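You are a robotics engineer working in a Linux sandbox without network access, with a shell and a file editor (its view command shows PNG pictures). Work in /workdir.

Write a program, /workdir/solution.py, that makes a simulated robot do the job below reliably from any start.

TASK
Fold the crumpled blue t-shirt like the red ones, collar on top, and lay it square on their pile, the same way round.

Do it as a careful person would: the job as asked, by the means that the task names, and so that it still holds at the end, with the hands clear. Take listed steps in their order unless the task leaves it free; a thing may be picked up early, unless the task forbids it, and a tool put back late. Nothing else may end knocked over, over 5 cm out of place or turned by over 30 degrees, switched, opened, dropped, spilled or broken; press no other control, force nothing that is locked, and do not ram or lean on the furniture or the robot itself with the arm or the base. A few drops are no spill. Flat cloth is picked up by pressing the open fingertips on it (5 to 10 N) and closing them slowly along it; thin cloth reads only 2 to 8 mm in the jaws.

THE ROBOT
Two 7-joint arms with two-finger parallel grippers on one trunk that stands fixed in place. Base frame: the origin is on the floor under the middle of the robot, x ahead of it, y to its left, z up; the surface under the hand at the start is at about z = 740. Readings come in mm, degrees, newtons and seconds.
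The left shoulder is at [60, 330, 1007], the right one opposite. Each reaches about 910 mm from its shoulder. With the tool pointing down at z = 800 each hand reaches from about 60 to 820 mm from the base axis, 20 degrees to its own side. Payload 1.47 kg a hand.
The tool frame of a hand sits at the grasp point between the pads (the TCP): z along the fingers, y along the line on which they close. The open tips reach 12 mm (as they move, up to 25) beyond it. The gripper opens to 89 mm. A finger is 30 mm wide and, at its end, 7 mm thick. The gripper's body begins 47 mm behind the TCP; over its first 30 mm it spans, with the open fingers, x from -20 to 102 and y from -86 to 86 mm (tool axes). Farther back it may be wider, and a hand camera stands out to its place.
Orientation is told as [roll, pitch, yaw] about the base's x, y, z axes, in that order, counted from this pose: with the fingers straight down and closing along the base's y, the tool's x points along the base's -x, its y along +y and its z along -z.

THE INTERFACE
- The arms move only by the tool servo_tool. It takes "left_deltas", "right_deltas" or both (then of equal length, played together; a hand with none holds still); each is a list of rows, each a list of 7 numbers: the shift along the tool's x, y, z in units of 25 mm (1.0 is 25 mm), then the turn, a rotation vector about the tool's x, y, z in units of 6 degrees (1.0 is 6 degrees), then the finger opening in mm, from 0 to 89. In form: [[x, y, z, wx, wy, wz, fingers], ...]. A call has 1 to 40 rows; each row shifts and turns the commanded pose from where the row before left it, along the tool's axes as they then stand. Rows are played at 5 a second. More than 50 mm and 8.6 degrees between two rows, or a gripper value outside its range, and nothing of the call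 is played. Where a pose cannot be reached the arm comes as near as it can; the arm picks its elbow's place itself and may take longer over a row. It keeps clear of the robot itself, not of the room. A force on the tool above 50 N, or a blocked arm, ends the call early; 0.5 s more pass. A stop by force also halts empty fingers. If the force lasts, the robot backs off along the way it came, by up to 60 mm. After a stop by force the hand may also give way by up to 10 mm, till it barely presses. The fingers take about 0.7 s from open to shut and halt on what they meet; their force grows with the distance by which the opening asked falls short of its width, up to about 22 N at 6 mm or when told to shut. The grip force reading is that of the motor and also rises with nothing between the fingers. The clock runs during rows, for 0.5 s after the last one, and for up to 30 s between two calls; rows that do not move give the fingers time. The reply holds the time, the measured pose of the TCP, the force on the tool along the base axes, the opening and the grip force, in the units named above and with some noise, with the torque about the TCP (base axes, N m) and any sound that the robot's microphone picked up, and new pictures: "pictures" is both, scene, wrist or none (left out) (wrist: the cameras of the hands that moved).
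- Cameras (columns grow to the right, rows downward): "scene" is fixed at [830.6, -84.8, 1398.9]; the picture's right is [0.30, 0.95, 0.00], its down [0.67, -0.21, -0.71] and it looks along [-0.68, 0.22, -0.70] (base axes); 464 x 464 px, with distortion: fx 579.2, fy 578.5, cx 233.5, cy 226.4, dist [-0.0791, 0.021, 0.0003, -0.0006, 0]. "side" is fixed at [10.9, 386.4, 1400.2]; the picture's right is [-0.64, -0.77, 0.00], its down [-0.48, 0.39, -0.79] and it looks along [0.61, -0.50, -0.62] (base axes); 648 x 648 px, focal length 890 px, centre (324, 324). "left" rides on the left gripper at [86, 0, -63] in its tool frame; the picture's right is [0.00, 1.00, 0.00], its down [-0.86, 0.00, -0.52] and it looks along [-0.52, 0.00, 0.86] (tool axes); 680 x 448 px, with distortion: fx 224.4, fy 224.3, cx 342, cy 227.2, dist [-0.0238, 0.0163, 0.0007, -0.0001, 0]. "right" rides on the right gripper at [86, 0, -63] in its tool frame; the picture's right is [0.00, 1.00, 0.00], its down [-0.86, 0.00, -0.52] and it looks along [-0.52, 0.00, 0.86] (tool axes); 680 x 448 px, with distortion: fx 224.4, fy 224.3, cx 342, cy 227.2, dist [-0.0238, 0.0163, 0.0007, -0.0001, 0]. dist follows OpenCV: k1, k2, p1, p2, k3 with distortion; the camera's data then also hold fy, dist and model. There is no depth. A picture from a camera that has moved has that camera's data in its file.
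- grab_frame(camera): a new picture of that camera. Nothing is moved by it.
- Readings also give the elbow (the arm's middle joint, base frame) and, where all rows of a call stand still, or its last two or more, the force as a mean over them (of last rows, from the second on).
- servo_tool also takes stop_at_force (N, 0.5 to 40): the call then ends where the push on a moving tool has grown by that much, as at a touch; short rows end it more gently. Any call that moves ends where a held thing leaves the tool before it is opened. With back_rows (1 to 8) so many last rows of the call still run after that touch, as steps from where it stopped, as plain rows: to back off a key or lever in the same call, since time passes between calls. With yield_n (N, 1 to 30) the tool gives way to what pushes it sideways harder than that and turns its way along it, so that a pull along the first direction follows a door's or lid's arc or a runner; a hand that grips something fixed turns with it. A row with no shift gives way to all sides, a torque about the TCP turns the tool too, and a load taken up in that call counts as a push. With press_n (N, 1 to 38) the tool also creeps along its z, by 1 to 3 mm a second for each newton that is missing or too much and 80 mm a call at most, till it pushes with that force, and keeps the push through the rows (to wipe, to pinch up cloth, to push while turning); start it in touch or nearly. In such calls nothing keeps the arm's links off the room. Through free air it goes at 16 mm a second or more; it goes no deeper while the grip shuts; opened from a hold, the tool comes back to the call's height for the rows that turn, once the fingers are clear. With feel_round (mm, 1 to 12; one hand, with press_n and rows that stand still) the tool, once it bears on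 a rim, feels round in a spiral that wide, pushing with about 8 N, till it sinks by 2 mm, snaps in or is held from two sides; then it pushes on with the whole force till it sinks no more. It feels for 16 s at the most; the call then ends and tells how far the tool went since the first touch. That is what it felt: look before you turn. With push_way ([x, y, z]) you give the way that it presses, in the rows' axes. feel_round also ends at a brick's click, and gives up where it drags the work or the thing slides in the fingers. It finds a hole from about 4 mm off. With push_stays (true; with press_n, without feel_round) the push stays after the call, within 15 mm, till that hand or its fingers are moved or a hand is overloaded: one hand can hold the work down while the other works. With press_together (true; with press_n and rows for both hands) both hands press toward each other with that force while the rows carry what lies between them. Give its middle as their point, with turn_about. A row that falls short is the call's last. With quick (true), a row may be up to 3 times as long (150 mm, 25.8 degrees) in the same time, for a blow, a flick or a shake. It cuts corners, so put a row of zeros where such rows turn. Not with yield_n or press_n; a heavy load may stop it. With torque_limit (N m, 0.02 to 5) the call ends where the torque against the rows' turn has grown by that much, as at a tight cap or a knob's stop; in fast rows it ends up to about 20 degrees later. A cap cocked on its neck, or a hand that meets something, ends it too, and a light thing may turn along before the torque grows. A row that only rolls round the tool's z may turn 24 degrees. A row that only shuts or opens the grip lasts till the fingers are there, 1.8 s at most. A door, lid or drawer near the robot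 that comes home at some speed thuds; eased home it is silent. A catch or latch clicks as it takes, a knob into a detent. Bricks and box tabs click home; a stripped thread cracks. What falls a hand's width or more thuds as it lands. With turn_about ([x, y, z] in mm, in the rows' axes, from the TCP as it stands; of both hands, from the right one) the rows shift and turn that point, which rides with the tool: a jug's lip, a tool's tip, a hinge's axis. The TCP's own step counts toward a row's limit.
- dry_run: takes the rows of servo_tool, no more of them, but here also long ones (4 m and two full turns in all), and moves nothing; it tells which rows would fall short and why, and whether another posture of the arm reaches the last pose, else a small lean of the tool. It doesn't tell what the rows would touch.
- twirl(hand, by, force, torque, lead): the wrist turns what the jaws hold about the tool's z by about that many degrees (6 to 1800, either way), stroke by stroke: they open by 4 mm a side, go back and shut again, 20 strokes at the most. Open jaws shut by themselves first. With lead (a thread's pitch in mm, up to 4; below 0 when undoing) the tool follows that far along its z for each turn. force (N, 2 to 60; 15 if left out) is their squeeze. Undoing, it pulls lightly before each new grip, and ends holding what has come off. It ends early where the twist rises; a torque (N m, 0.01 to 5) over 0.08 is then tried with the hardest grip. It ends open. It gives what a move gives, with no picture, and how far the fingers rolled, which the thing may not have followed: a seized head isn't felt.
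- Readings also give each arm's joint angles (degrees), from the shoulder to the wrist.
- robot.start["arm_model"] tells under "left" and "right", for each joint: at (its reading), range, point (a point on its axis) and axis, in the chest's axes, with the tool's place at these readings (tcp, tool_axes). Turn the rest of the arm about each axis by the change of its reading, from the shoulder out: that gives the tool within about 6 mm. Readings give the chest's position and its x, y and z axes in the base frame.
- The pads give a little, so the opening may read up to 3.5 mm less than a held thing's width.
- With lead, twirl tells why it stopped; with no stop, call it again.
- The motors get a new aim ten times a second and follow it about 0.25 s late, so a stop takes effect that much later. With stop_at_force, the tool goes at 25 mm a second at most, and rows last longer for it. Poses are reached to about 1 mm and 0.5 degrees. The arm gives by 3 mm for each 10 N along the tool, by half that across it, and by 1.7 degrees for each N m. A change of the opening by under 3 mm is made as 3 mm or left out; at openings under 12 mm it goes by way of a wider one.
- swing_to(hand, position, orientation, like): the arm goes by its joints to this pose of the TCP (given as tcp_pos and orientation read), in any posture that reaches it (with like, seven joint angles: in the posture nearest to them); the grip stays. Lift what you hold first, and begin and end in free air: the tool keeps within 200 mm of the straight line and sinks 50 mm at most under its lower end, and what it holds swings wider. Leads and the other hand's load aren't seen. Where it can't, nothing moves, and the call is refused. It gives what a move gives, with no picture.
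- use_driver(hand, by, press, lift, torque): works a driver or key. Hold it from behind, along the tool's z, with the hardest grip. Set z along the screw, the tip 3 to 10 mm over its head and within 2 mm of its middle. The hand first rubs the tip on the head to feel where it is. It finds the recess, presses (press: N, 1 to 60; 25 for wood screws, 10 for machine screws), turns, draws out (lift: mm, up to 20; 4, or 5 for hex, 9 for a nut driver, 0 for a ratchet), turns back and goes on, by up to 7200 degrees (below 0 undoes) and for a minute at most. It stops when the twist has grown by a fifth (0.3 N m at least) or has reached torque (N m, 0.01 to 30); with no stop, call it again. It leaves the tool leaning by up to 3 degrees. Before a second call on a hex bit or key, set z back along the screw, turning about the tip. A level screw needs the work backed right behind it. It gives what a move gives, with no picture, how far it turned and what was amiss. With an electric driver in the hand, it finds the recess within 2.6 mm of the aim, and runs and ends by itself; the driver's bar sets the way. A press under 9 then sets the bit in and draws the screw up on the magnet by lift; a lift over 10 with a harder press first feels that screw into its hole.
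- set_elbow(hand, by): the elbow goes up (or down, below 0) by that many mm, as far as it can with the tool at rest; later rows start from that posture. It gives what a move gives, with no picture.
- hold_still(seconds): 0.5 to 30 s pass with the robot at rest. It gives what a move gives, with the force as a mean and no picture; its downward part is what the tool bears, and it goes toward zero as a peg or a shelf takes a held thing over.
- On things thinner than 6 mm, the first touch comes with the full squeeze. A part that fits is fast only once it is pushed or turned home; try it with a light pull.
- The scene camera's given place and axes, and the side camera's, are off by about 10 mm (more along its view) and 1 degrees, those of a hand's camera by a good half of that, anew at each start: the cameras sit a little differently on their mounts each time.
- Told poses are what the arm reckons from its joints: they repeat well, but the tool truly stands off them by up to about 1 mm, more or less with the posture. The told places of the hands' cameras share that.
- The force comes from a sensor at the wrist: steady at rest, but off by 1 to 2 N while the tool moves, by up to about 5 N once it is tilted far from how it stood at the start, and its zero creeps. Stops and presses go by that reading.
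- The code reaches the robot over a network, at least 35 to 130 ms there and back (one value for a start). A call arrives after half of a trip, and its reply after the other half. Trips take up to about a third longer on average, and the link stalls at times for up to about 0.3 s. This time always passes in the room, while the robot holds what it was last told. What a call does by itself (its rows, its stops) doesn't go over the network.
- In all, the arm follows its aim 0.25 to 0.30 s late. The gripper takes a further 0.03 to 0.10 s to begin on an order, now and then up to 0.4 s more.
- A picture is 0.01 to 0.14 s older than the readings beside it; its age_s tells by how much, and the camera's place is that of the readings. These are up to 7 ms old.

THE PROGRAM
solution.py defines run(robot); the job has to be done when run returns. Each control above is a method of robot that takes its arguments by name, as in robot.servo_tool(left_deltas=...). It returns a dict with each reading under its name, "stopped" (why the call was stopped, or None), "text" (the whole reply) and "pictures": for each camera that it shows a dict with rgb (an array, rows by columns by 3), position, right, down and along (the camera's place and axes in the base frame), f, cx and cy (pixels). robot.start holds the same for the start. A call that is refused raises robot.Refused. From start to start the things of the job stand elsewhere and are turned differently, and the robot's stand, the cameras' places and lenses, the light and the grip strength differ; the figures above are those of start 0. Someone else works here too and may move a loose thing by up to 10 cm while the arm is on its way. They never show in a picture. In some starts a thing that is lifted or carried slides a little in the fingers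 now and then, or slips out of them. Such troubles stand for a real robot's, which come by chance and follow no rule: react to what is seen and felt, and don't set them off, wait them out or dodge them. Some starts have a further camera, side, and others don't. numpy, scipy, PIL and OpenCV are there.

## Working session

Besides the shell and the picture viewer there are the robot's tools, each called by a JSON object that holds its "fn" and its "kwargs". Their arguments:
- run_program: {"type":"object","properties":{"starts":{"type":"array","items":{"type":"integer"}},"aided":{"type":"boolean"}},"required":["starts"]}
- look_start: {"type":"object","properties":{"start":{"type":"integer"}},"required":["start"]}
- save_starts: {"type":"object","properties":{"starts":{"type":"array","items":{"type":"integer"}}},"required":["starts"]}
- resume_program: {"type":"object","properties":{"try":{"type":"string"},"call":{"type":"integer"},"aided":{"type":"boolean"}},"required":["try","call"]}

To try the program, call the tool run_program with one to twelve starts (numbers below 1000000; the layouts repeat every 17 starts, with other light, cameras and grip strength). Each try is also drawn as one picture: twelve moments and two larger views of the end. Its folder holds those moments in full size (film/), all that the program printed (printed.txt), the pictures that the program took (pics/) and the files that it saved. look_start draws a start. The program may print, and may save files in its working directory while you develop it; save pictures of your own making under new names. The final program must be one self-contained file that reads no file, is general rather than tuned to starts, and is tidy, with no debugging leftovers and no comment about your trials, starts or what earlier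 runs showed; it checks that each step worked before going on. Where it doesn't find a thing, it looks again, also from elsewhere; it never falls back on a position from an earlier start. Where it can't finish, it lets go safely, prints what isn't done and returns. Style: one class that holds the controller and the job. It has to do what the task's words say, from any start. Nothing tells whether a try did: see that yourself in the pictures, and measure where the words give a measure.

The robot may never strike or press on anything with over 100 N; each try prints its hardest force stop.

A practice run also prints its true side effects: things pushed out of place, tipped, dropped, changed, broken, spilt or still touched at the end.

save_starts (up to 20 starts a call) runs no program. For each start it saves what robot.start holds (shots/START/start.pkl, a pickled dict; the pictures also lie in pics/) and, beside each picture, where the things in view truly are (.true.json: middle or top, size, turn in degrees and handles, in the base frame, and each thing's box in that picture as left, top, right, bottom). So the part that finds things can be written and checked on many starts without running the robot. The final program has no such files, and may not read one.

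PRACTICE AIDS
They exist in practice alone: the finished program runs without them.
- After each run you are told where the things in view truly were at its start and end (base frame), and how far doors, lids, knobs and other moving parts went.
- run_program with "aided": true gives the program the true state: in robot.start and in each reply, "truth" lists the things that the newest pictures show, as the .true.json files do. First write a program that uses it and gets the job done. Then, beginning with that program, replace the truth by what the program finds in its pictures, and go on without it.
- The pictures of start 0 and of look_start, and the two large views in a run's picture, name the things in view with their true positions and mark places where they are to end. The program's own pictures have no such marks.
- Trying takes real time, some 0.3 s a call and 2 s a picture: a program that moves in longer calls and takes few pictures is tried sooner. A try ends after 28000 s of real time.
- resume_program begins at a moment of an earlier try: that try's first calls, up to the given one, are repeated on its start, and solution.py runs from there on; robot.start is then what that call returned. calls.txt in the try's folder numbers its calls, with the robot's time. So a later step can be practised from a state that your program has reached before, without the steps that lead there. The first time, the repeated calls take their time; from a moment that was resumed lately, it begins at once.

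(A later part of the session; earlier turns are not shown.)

View /workdir/v/starts0.png

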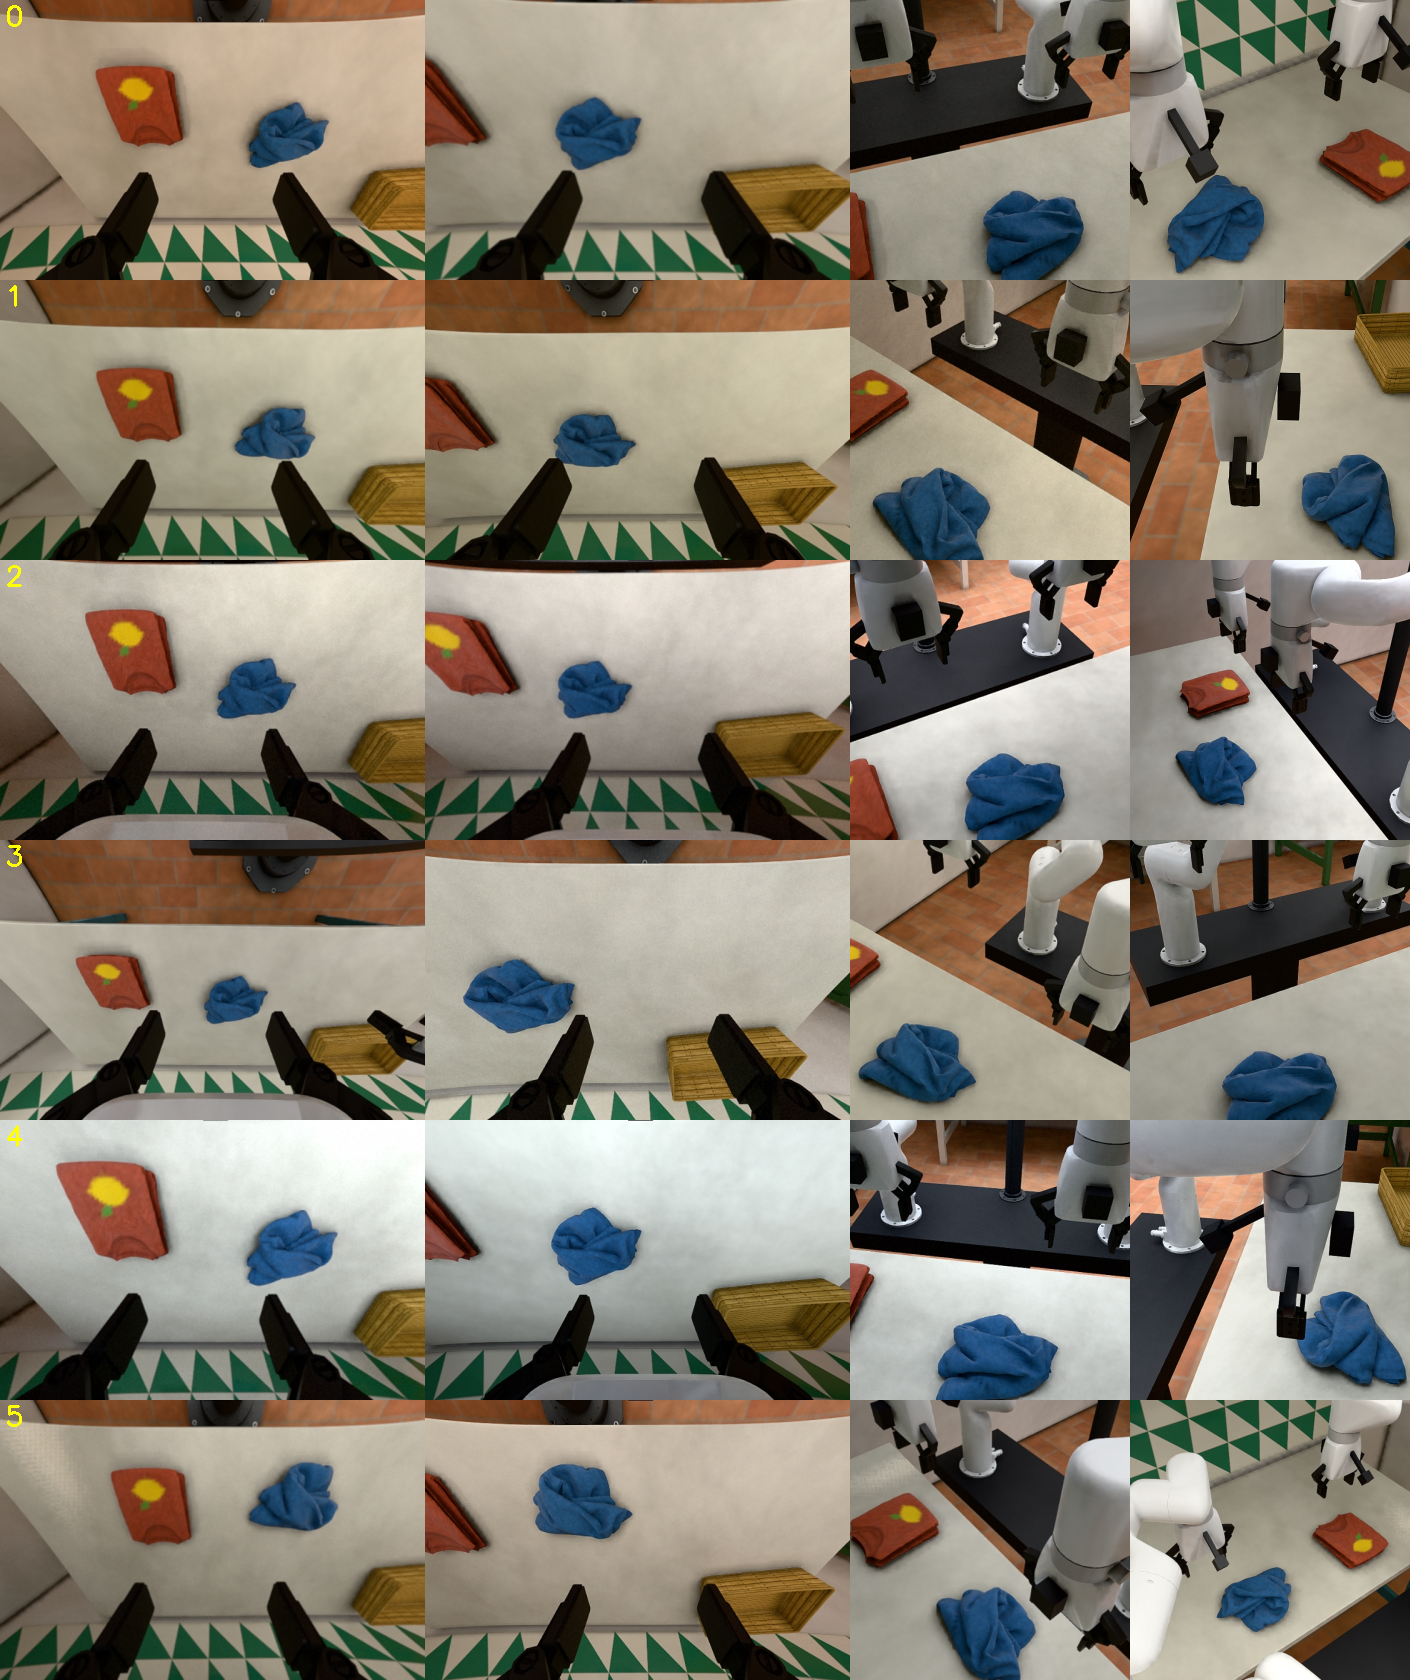

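View /workdir/v/starts1.png

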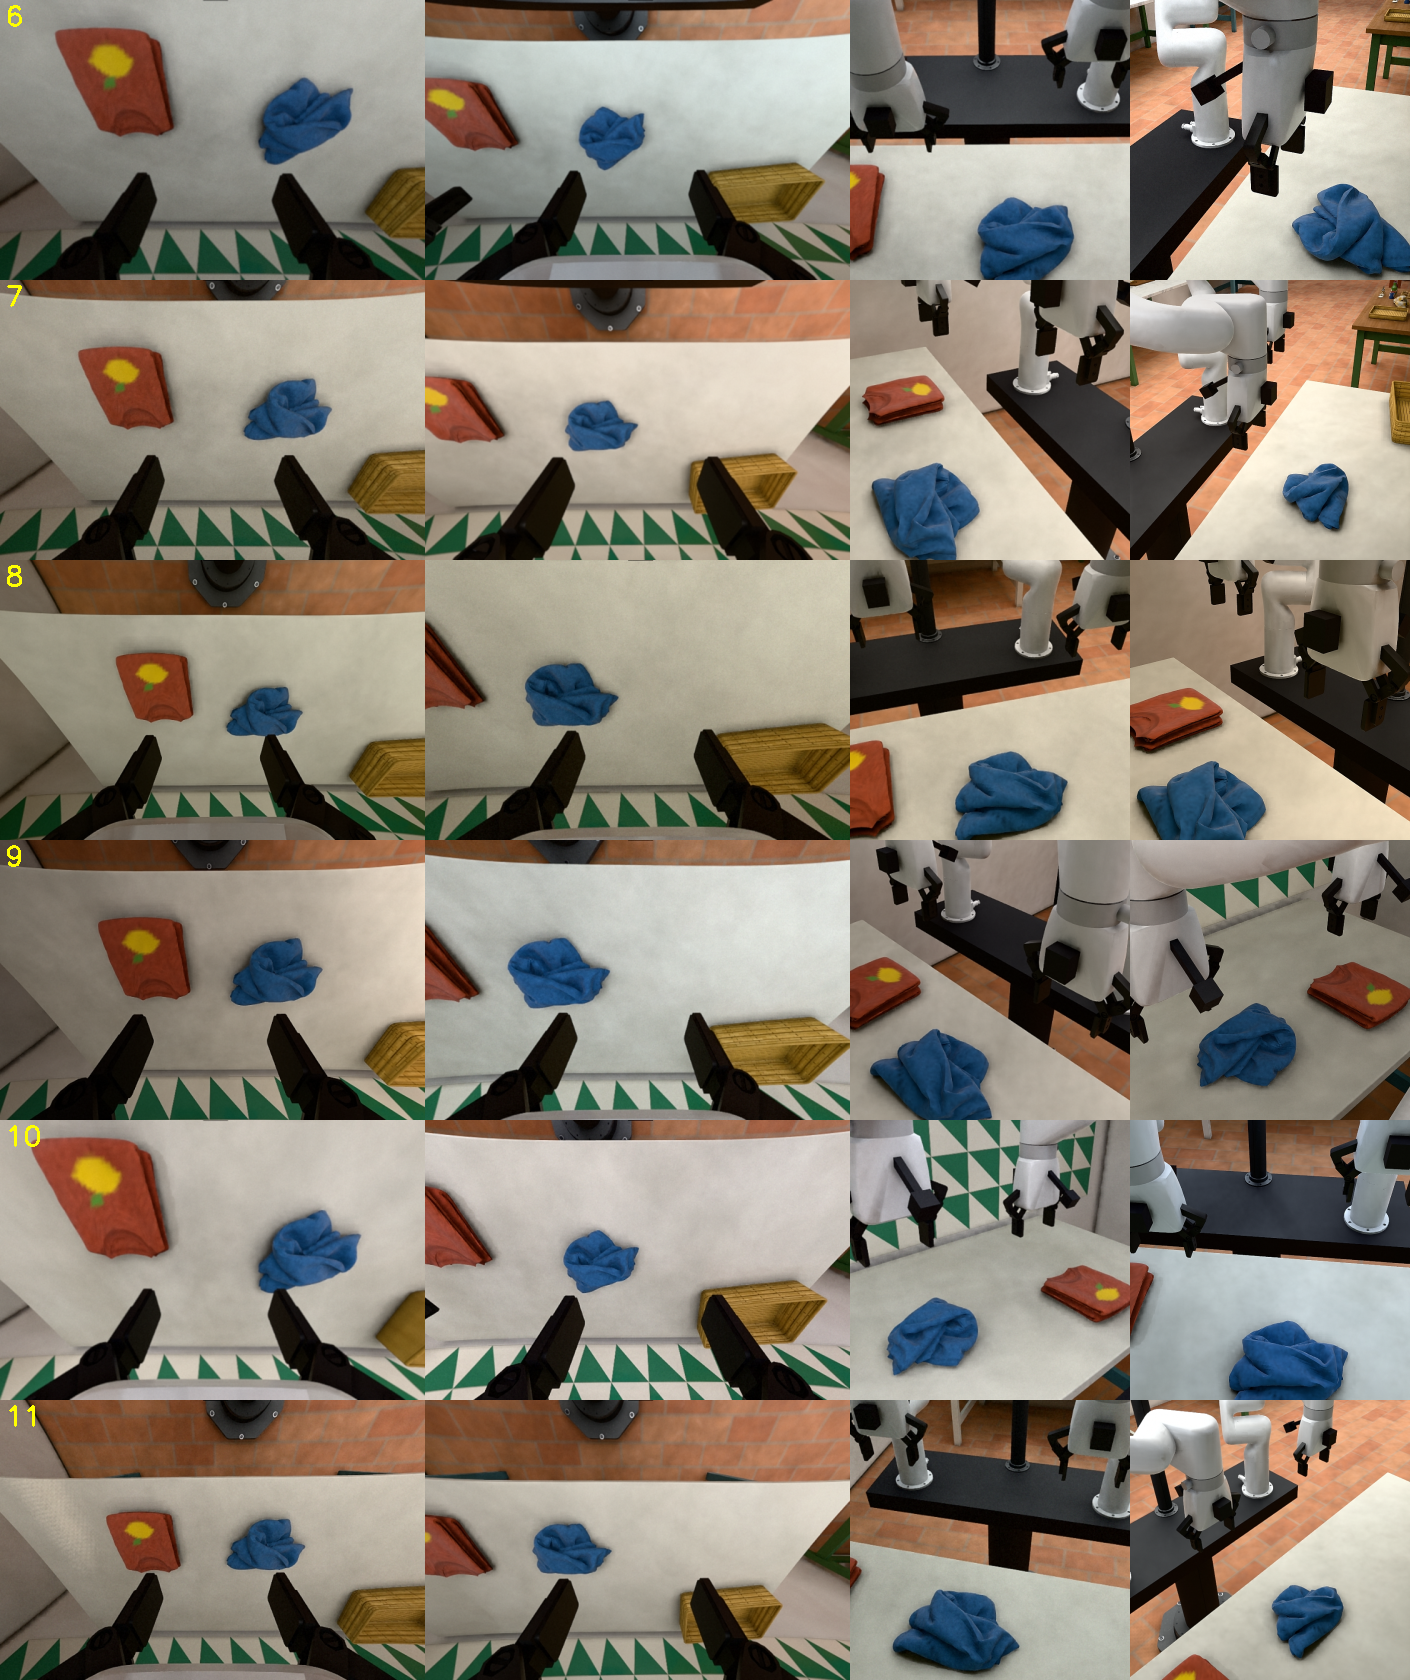

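View /workdir/v/starts2.png

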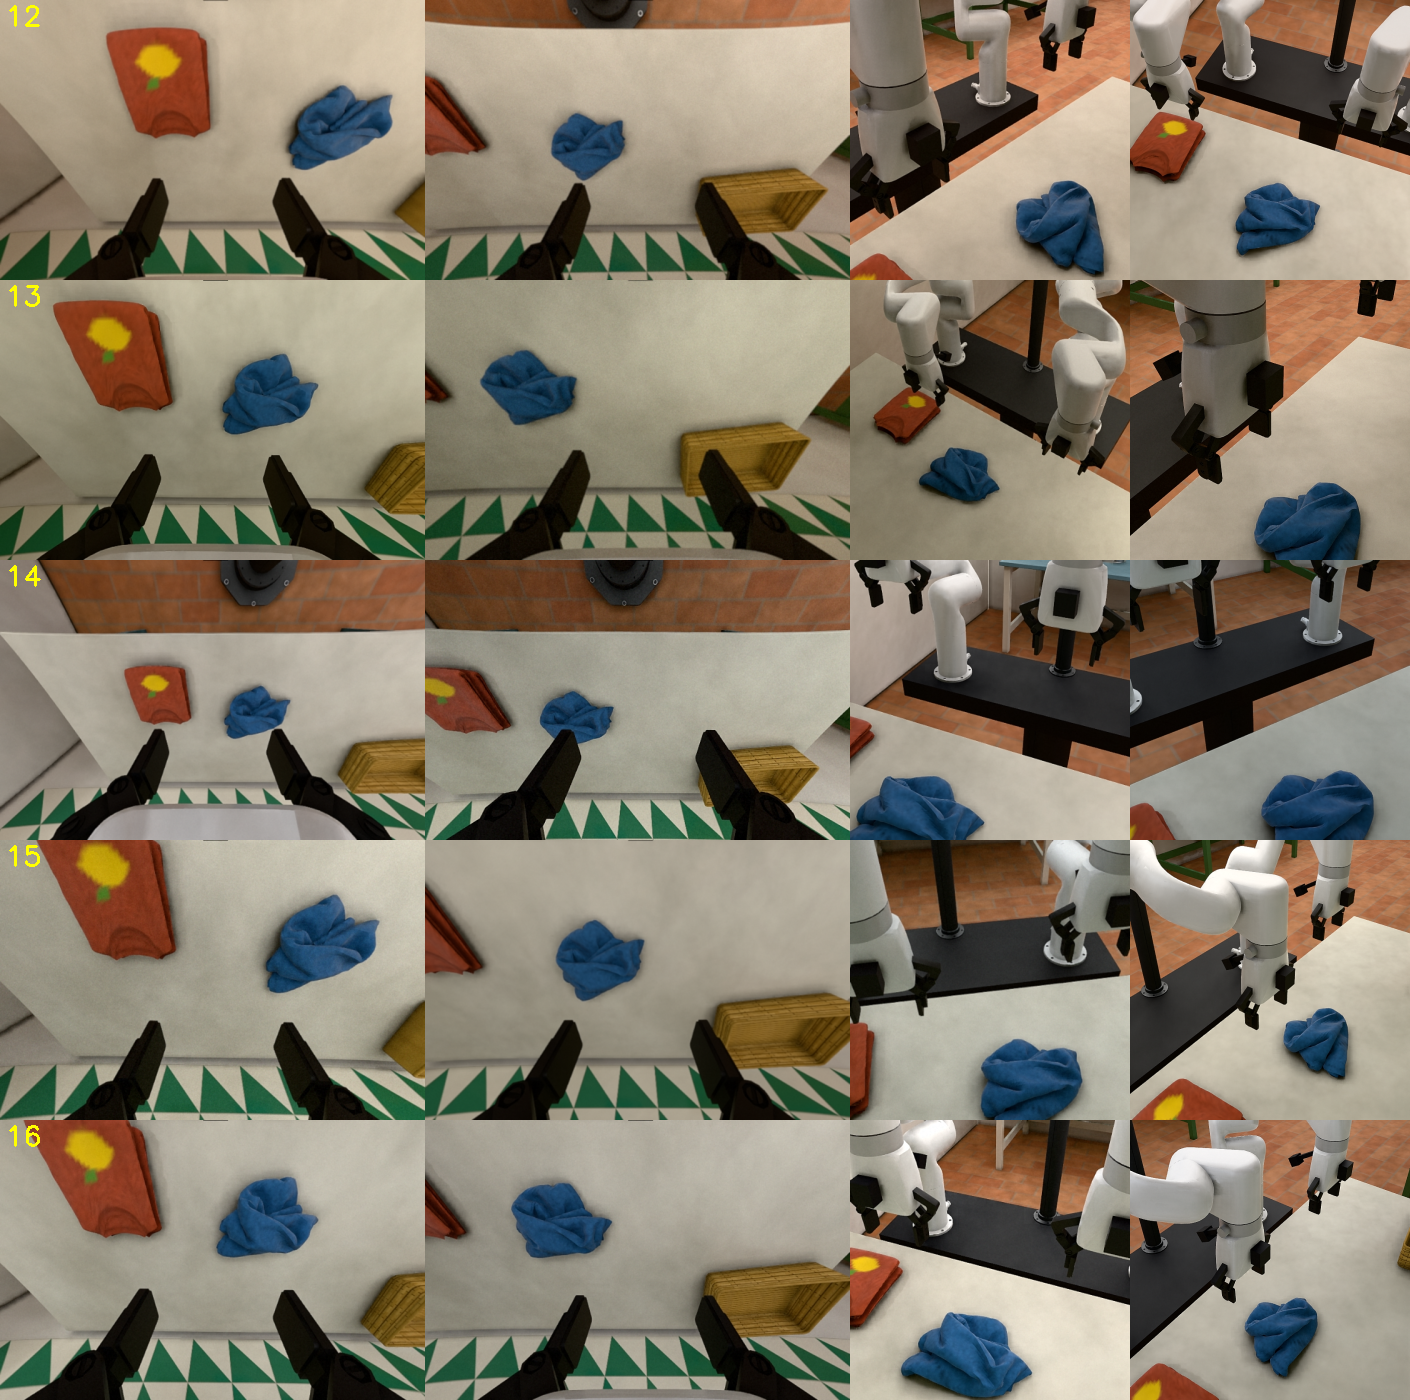

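```bash
cd /workdir; cat > lib.py <<'E'
import numpy as np, cv2, time, pickle
from scipy.spatial.transform import Rotation as Rot
R0=np.diag([-1.,1.,-1.])
def rpy(r=0,p=0,y=0):
    return Rot.from_euler('xyz',[r,p,y],degrees=True).as_matrix()@R0
def torpy(R):
    return Rot.from_matrix(R@R0).as_euler('xyz',degrees=True)
def project(pic,P):
    P=np.asarray(P,float); d=P-np.asarray(pic['position'])
    z=d@np.asarray(pic['along']); z=np.where(z>1,z,np.nan)
    x=d@np.asarray(pic['right'])/z; y=d@np.asarray(pic['down'])/z
    if 'dist' in pic:
        k1,k2,p1,p2,k3=pic['dist']; r2=x*x+y*y
        g=1+k1*r2+k2*r2*r2+k3*r2**3
        x,y=x*g+2*p1*x*y+p2*(r2+2*x*x), y*g+p1*(r2+2*y*y)+2*p2*x*y
    return np.stack([pic['cx']+pic['f']*x,pic['cy']+pic.get('fy',pic['f'])*y],-1)
def rays(pic,uv):
    uv=np.asarray(uv,float).reshape(-1,1,2)
    K=np.array([[pic['f'],0,pic['cx']],[0,pic.get('fy',pic['f']),pic['cy']],[0,0,1]])
    n=cv2.undistortPoints(uv,K,np.asarray(pic.get('dist',np.zeros(5)),float)).reshape(-1,2)
    return n[:,:1]*np.asarray(pic['right'])+n[:,1:]*np.asarray(pic['down'])+np.asarray(pic['along'])
def onplane(pic,uv,z):
    d=rays(pic,uv); o=np.asarray(pic['position'])
    return o+d*((z-o[2])/d[:,2:3])
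def ortho(pic,z,x0=100,x1=1000,y0=-800,y1=800,res=2.0):
    xs=np.arange(x1,x0,-res); ys=np.arange(y1,y0,-res)
    X,Y=np.meshgrid(xs,ys,indexing='ij')
    uv=project(pic,np.stack([X,Y,np.full_like(X,z)],-1)).astype(np.float32)
    uv=np.nan_to_num(uv,nan=-10)
    return cv2.remap(pic['rgb'],uv[...,0],uv[...,1],cv2.INTER_CUBIC)
class Bot:
    def __init__(s,robot):
        s.r=robot; s.last=robot.start; s.g={h:s.last[h+'_gripper_width'] for h in('left','right')}
        for h in s.g:
            s.g[h]=0. if s.last[h+'_grip_force']>5 or s.g[h]<3 else min(89.,s.g[h])
        s.n=0; s.t0=time.time()
    def pos(s,h): return np.array(s.last[h+'_tcp_pos'],float)
    def rot(s,h): return rpy(*s.last[h+'_orientation'])
    def rows(s,h,path):
        p,R=s.pos(h),s.rot(h); out=[]
        for q,Q,g in path:
            out.append([*map(float,R.T@(q-p)/25),*map(float,np.degrees(Rot.from_matrix(R.T@Q).as_rotvec())/6),float(g)])
            p,R=q,Q
        return out
    def play(s,paths,**kw):
        n=len(next(iter(paths.values())))
        for i in range(0,n,40):
            a={h+'_deltas':s.rows(h,p[i:i+40]) for h,p in paths.items()}
            s.last=s.r.servo_tool(**a,**kw)
            if s.last['stopped']: break
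        for h,p in paths.items(): s.g[h]=p[-1][2]
        s.say()
        return s.last
    def say(s):
        L=s.last
        print('t=%.1f real=%.0f'%(L['clock'],time.time()-s.t0),*['%s %s %s F%s w%.1f g%.0f|'%(h[0],L[h+'_tcp_pos'],L[h+'_orientation'],L[h+'_wrist_force'],L[h+'_gripper_width'],L[h+'_grip_force']) for h in('left','right')],L['stopped'] or '',flush=True)
    def move(s,left=None,right=None,step=40,turn=8,n=1,**kw):
        T={}
        for h,t in(('left',left),('right',right)):
            if t is None: continue
            t=list(t)+[None]*3
            p=s.pos(h) if t[0] is None else np.array(t[0],float)
            R=s.rot(h) if t[1] is None else t[1]
            g=s.g[h] if t[2] is None else t[2]
            w=Rot.from_matrix(s.rot(h).T@R).as_rotvec()
            n=max(n,int(np.ceil(np.linalg.norm(p-s.pos(h))/step)),int(np.ceil(np.degrees(np.linalg.norm(w))/turn)))
            T[h]=(p,w,g)
        paths={h:[(s.pos(h)+(p-s.pos(h))*k/n,s.rot(h)@Rot.from_rotvec(w*k/n).as_matrix(),s.g[h]+(g-s.g[h])*k/n) for k in range(1,n+1)] for h,(p,w,g) in T.items()}
        return s.play(paths,**kw)
    def shot(s,cam,name=None):
        r=s.r.grab_frame(camera=cam); p=r['pictures'][cam]
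        if name: pickle.dump((p,r.get('truth')),open(name+'.pkl','wb'))
        return p
E
cat > mk.sh <<'E'
#!/bin/bash
cat lib.py $1 > solution.py
E
chmod +x mk.sh
cat > e1.py <<'E'
def run(robot):
    b=Bot(robot); print(robot.start.get('truth')); import os; print(os.getcwd())
    b.move(left=([520,114,900],rpy(0,0,0)),right=([430,-290,880],rpy(0,0,0)),pictures='wrist')
    b.move(left=([620,114,900],rpy(0,25,0)),right=([530,-290,880],rpy(0,25,0)),pictures='wrist')
    b.move(left=([420,114,880],rpy(0,-20,0)),right=([270,-290,830],rpy(0,-20,0)),pictures='wrist')
    b.move(left=([450,300,1250],rpy(0,20,0)),right=([450,-200,1250],rpy(0,20,0)),pictures='wrist')
    print(b.last['text'])
    b.move(left=([400,350,780],rpy(0,0,0)),right=([450,-200,1100],rpy(0,0,0)))
    b.move(left=([400,350,720],rpy(0,0,0)),step=10,stop_at_force=4)
    print(b.last['text'])
    b.move(left=([400,350,800],rpy(0,0,0),0))
    b.move(left=([400,350,800],rpy(0,0,0),0),n=4)
    b.move(left=([400,350,720],rpy(0,0,0)),step=10,stop_at_force=4)
    b.move(left=([400,350,900],rpy(0,0,0),89))
    r=robot.grab_frame(camera='left'); print(r.keys()); print(r['text'])
    b.say()
E
./mk.sh e1.py; python3 - <<'E'
import pickle,cv2,numpy as np
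from lib import *
rows=[]
for i in [0,3,14,15]:
    s=pickle.load(open(f'shots/{i}/start.pkl','rb'))
    r=[]
    for c in('left','right'):
        o=ortho(s['pictures'][c],740,0,1100,-1100,1100,3.0)[:,:,::-1].copy()
        for x in range(0,1100,100): cv2.line(o,(0,int((1100-x)/3)),(8,int((1100-x)/3)),(0,255,255)); cv2.putText(o,str(x),(10,int((1100-x)/3)+4),0,0.35,(0,255,255))
        for y in range(-1000,1100,200): cv2.putText(o,str(y),(int((1100-y)/3)-10,360),0,0.35,(0,255,255))
        r.append(o)
    rows.append(np.hstack(r))
cv2.imwrite('v/a.png',np.vstack(rows))
E
```

```text
(no output)
```

{"fn": "run_program", "kwargs": {"starts": [0], "aided": true}}

```text
start 0: the program ran to its end; ended at 24 s after 11 calls; force stops 0; side effects: none; picture: runs/002_start0/film.png
truly, at the start (base frame, mm): blue t-shirt middle [519.0, 114.0, 766.0], its own corners (two of the hem, then the upper outer ends) [[538.0, 111.0, 741.0], [496.0, 162.0, 741.0], [469.0, 195.0, 745.0], [595.0, 51.0, 741.0]], the middle of its top edge [503.0, 228.0, 741.0], 24% lying open; folded red t-shirt middle [425.0, -295.0, 771.0], turned -89.0 degrees; folded red t-shirt middle [435.0, -290.0, 750.0], turned -91.0 degrees
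truly, at the end (base frame, mm): blue t-shirt middle [519.0, 114.0, 766.0], its own corners (two of the hem, then the upper outer ends) [[538.0, 111.0, 741.0], [496.0, 162.0, 741.0], [469.0, 195.0, 745.0], [595.0, 51.0, 741.0]], the middle of its top edge [503.0, 228.0, 741.0], 24% lying open; folded red t-shirt middle [425.0, -295.0, 771.0], turned -89.0 degrees; folded red t-shirt middle [435.0, -290.0, 750.0], turned -91.0 degrees
3, -0.0, 1007.0]
chest axes: [[1.0, 0.0, -0.0001], [0.0, 1.0, 0.0001], [0.0001, -0.0001, 1.0]]
t=15.4 real=21 l [400.5, 351.3, 780.8] [0.1, 0.1, -0.1] F[0.6, -0.1, 0.1] w88.9 g0| r [448.0, -200.4, 1100.9] [0.1, 0.2, 0.2] F[-0.1, 0.3, -0.1] w88.9 g0| 
t=17.5 real=23 l [400.2, 350.5, 752.4] [0.0, -0.2, -0.1] F[0.1, 0.6, 0.6] w88.9 g1| r [447.9, -200.5, 1100.7] [0.1, 0.2, 0.2] F[-0.1, 0.4, -0.1] w88.9 g0| stopped in row 5 (left hand): the force on the tool changed by as much as was asked; the commanded pose now lies on the row's line, as far along as the tool got
clock: 17.5
left_tcp_pos: [400.2, 350.5, 752.4]
left_orientation: [0.0, -0.2, -0.1]
left_wrist_force: [0.1, 0.6, 0.6]
left_wrist_torque: [-0.07, 0.02, 0.0]
left_gripper_width: 88.9
left_grip_force: 0.6
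left_joint angles: [83.9, -71.6, -94.4, 148.2, -83.8, 72.1, -129.6]
left_elbow: [82.1, 613.2, 1096.1]
right_tcp_pos: [447.9, -200.5, 1100.7]
right_orientation: [0.1, 0.2, 0.2]
right_wrist_force: [-0.1, 0.4, -0.1]
right_wrist_torque: [-0.06, -0.01, 0.01]
right_gripper_width: 88.9
right_grip_force: 0.1
right_joint angles: [52.3, -15.1, -28.9, 108.5, -7.1, 85.0, -155.3]
right_elbow: [59.9, -370.9, 1302.0]
left joints allow a turn about the tool's z of: [40.0, -350.0]
chest position: [0.1, 0.1, 1007.0]
chest axes: [[1.0, 0.0, 0.0], [0.0, 1.0, 0.0], [0.0, 0.0, 1.0]]
stopped in row 5 (left hand): the force on the tool changed by as much as was asked; the commanded pose now lies on the row's line, as far along as the tool got
t=18.6 real=24 l [400.1, 349.4, 800.1] [0.1, -0.3, -0.2] F[-0.2, -0.3, -0.1] w0.0 g16| r [447.9, -200.5, 1100.7] [0.1, 0.2, 0.2] F[0.1, 0.2, 0.0] w88.9 g0| 
t=20.0 real=25 l [400.3, 350.4, 799.7] [-0.1, 0.4, 0.3] F[0.2, 0.1, 0.1] w0.0 g16| r [447.9, -200.4, 1100.7] [0.1, 0.2, 0.2] F[-0.1, 0.2, 0.1] w88.9 g0| 
t=22.4 real=27 l [400.2, 350.0, 764.4] [-0.1, 0.4, 0.3] F[0.0, -0.2, 1.1] w0.0 g17| r [447.9, -200.5, 1100.7] [0.1, 0.2, 0.2] F[-0.3, 0.1, -0.1] w88.9 g0| stopped in row 5 (left hand): the force on the tool changed by as much as was asked; the commanded pose now lies on the row's line, as far along as the tool got
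t=23.8 real=29 l [399.3, 350.2, 899.8] [0.2, -0.2, 0.0] F[0.5, 0.2, -0.1] w88.9 g0| r [448.0, -200.4, 1100.8] [0.1, 0.2, 0.2] F[0.0, 0.2, 0.1] w88.9 g0| 
dict_keys(['stopped', 'text', 'taken', 'truth', 'pictures'])
taken
t=23.8 real=30 l [399.3, 350.2, 899.8] [0.2, -0.2, 0.0] F[0.5, 0.2, -0.1] w88.9 g0| r [448.0, -200.4, 1100.8] [0.1, 0.2, 0.2] F[0.0, 0.2, 0.1] w88.9 g0|
```

View /workdir/v/a.png

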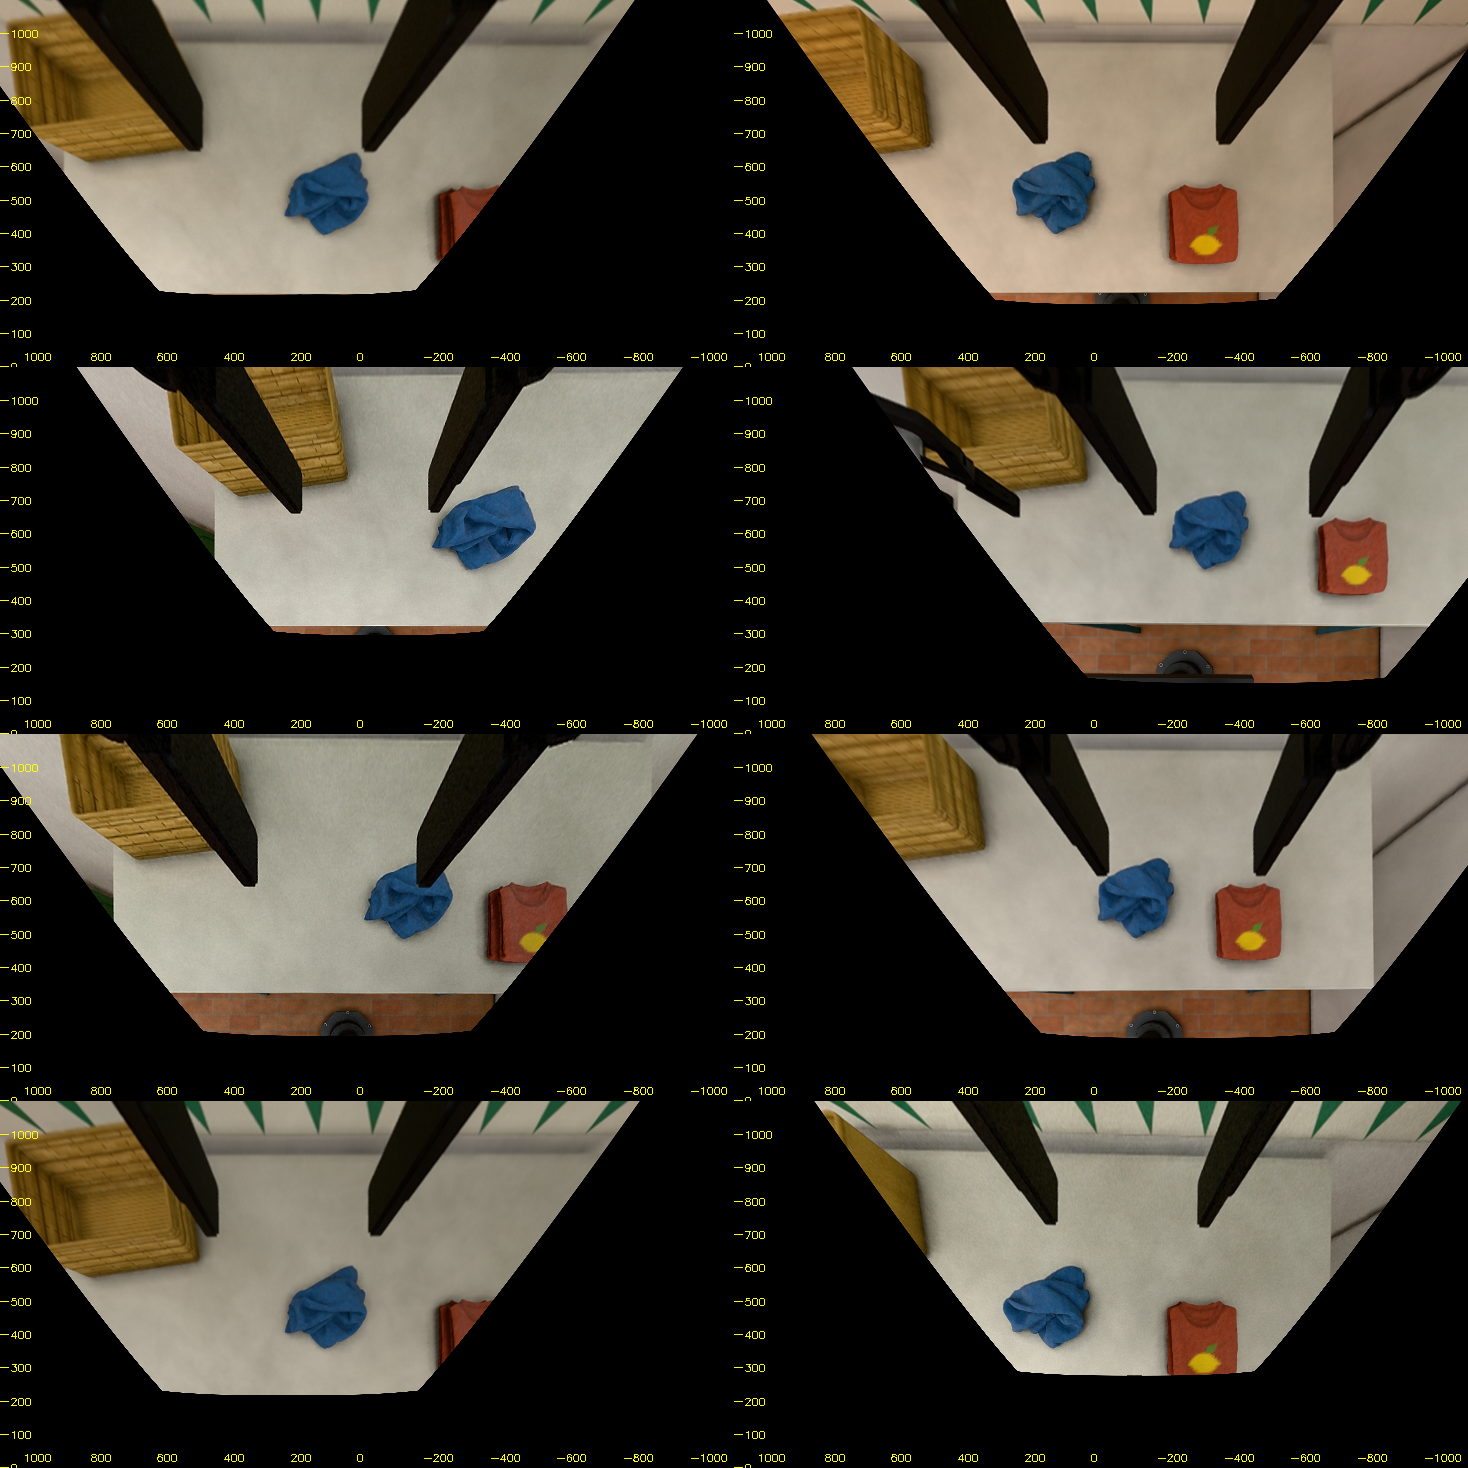

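```bash
cd /workdir; ls -R runs/002_start0 | head -60; cat runs/002_start0/calls.txt | cut -c1-200; head -20 runs/002_start0/printed.txt | cut -c1-400; python3 - <<'E'
import cv2,numpy as np,glob
fs=sorted(glob.glob('runs/002_start0/pics/*.png')); print(fs)
E
```

```text
runs/002_start0:
calls.txt
film
film.png
pics
printed.txt
solution.py

runs/002_start0/film:
00_0s.png
01_0s.png
02_6s.png
03_6s.png
04_11s.png
05_11s.png
06_18s.png
07_18s.png
08_24s.png
09_24s.png
10_24s.png
11_24s.png

runs/002_start0/pics:
000_left.json
000_left.png
000_right.json
000_right.png
000_scene.json
000_scene.png
000_side.json
000_side.png
001_left.json
001_left.png
001_right.json
001_right.png
002_left.json
002_left.png
002_right.json
002_right.png
004_left.json
004_left.png
004_right.json
004_right.png
005_left.json
005_left.png
005_right.json
005_right.png
015_left.json
015_left.png
1 2.8 s servo_tool
2 5.5 s servo_tool
3 8.0 s servo_tool
4 11.3 s servo_tool
5 15.4 s servo_tool
6 17.5 s servo_tool
7 18.6 s servo_tool
8 20.0 s servo_tool
9 22.4 s servo_tool
10 23.8 s servo_tool
11 23.9 s grab_frame
[{'name': 'blue t-shirt', 'centre': [519.0, 114.0, 766.0], 'corners': [[404.0, 134.0, 745.0], [469.0, 28.0, 771.0], [631.0, 38.0, 747.0], [537.0, 227.0, 748.0]], 'top_z': 813.0, 'own_corners': [[538.0, 111.0, 741.0], [496.0, 162.0, 741.0], [469.0, 195.0, 745.0], [595.0, 51.0, 741.0]], 'lies_open': 0.24, 'neck': [503.0, 228.0, 741.0]}, {'name': 'folded red t-shirt', 'centre': [425.0, -295.0, 771.0]
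/workdir/runs/002_start0
t=2.8 real=4 l [520.5, 114.0, 899.6] [0.1, -0.1, 0.1] F[0.2, 0.1, 0.3] w88.9 g0| r [430.2, -289.1, 879.6] [0.1, -0.1, 0.1] F[0.2, 0.0, 0.0] w88.9 g0| 
t=5.5 real=9 l [613.2, 113.8, 900.3] [0.0, 23.4, -0.3] F[0.6, 0.0, 0.4] w88.9 g0| r [529.7, -291.4, 878.2] [0.0, 24.9, -0.3] F[0.2, 0.2, 0.0] w88.9 g0| 
t=8.0 real=13 l [420.1, 113.5, 880.1] [0.1, -20.2, 0.2] F[0.2, 0.4, 0.2] w88.9 g0| r [304.5, -290.3, 838.3] [0.1, -13.8, 0.0] F[-0.1, 0.3, 0.0] w88.9 g0| 
t=11.3 real=18 l [452.7, 300.5, 1249.0] [-0.3, 20.4, -0.1] F[0.3, -0.2, 0.3] w88.9 g0| r [449.8, -200.0, 1245.3] [-0.1, 19.4, -0.1] F[0.3, 0.0, -0.6] w88.9 g0| 
clock: 11.3
left_tcp_pos: [452.7, 300.5, 1249.0]
left_orientation: [-0.3, 20.4, -0.1]
left_wrist_force: [0.3, -0.2, 0.3]
left_wrist_torque: [0.02, 0.02, -0.01]
left_gripper_width: 88.9
left_grip_force: 0.0
left_joint angles: [157.3, -36.2, -96.9, 29.5, -38.6, 150.5, -151.1]
left_elbow: [245.0, 351.1, 1239.9]
right_tcp_pos: [449.8, -200.0, 1245.3]
right_orientation: [-0.1, 19.4, -0.1]
right_wrist_force: [0.3, 0.0, -0.6]
right_wrist_torque: [0.0, 0.05, 0.02]
right_gripper_width: 88.9
['runs/002_start0/pics/000_left.png', 'runs/002_start0/pics/000_right.png', 'runs/002_start0/pics/000_scene.png', 'runs/002_start0/pics/000_side.png', 'runs/002_start0/pics/001_left.png', 'runs/002_start0/pics/001_right.png', 'runs/002_start0/pics/002_left.png', 'runs/002_start0/pics/002_right.png', 'runs/002_start0/pics/004_left.png', 'runs/002_start0/pics/004_right.png', 'runs/002_start0/pics/005_left.png', 'runs/002_start0/pics/005_right.png', 'runs/002_start0/pics/015_left.png']
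```

View /workdir/runs/002_start0/film.png

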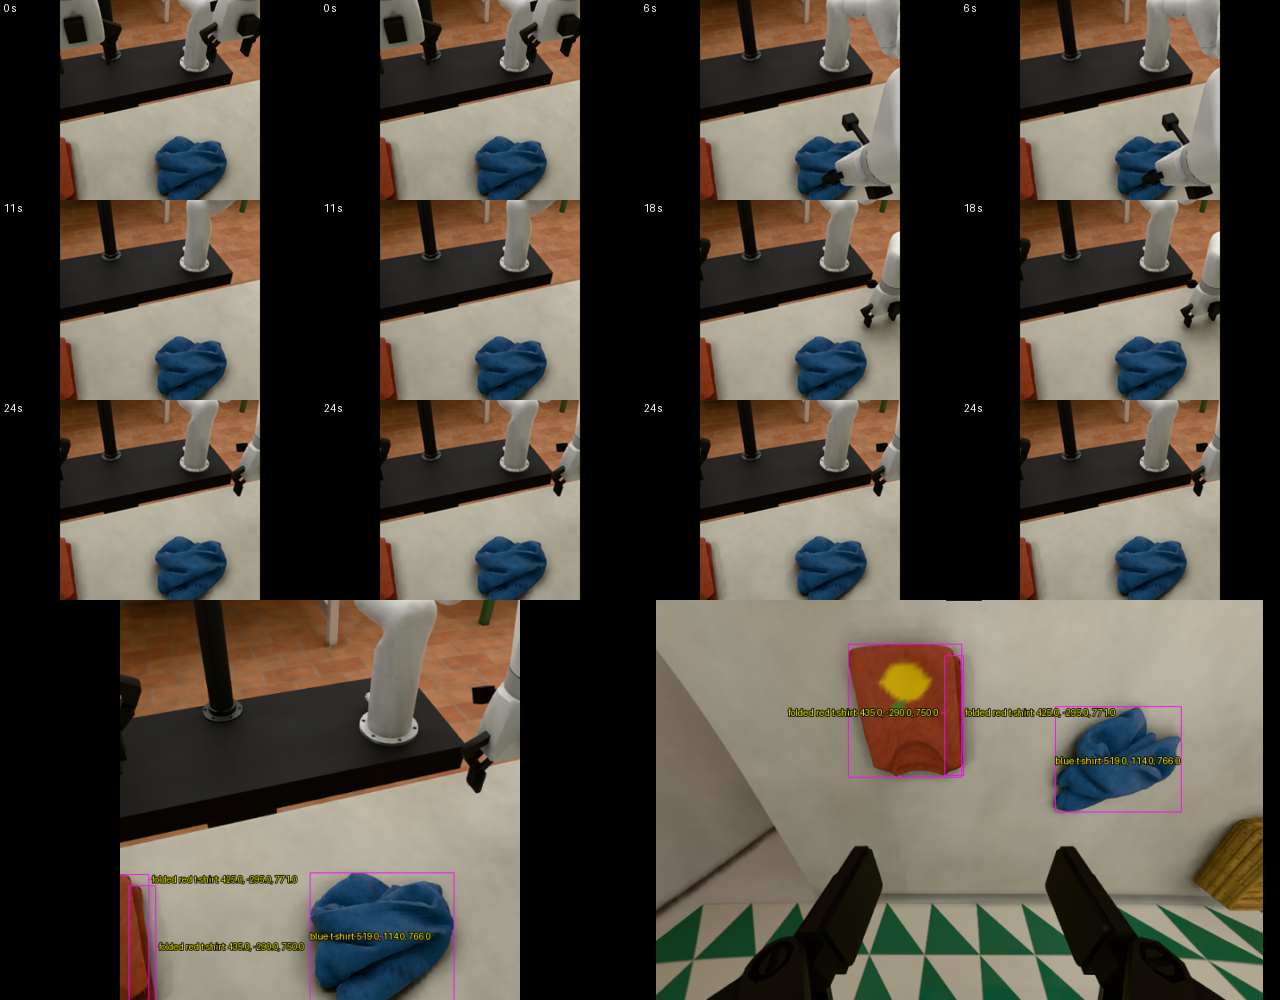

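```bash
cd /workdir; cat > mont.py <<'E'
import sys,cv2,numpy as np,glob,os
def mont(fs,out,cols=3,h=336):
    ims=[]
    for f in fs:
        im=cv2.imread(f) if isinstance(f,str) else f
        w=int(h*680/448); s=min(h/im.shape[0],w/im.shape[1])
        im=cv2.resize(im,(int(im.shape[1]*s),int(im.shape[0]*s)),interpolation=cv2.INTER_AREA)
        c=np.zeros((h,w,3),np.uint8); c[:im.shape[0],:im.shape[1]]=im
        if isinstance(f,str): cv2.putText(c,os.path.basename(f)[:-4],(4,16),0,0.55,(0,255,255),1)
        ims.append(c)
    while len(ims)%cols: ims.append(ims[0]*0)
    cv2.imwrite(out,np.vstack([np.hstack(ims[i:i+cols]) for i in range(0,len(ims),cols)]))
if __name__=='__main__':
    cols=int(sys.argv[1]); mont(sys.argv[2:],'v/m.png',cols,{1:700,2:448,3:336,4:250,5:200}[cols])
E
python3 mont.py 2 runs/002_start0/pics/00[1245]_*.png
```

```text
(no output)
```

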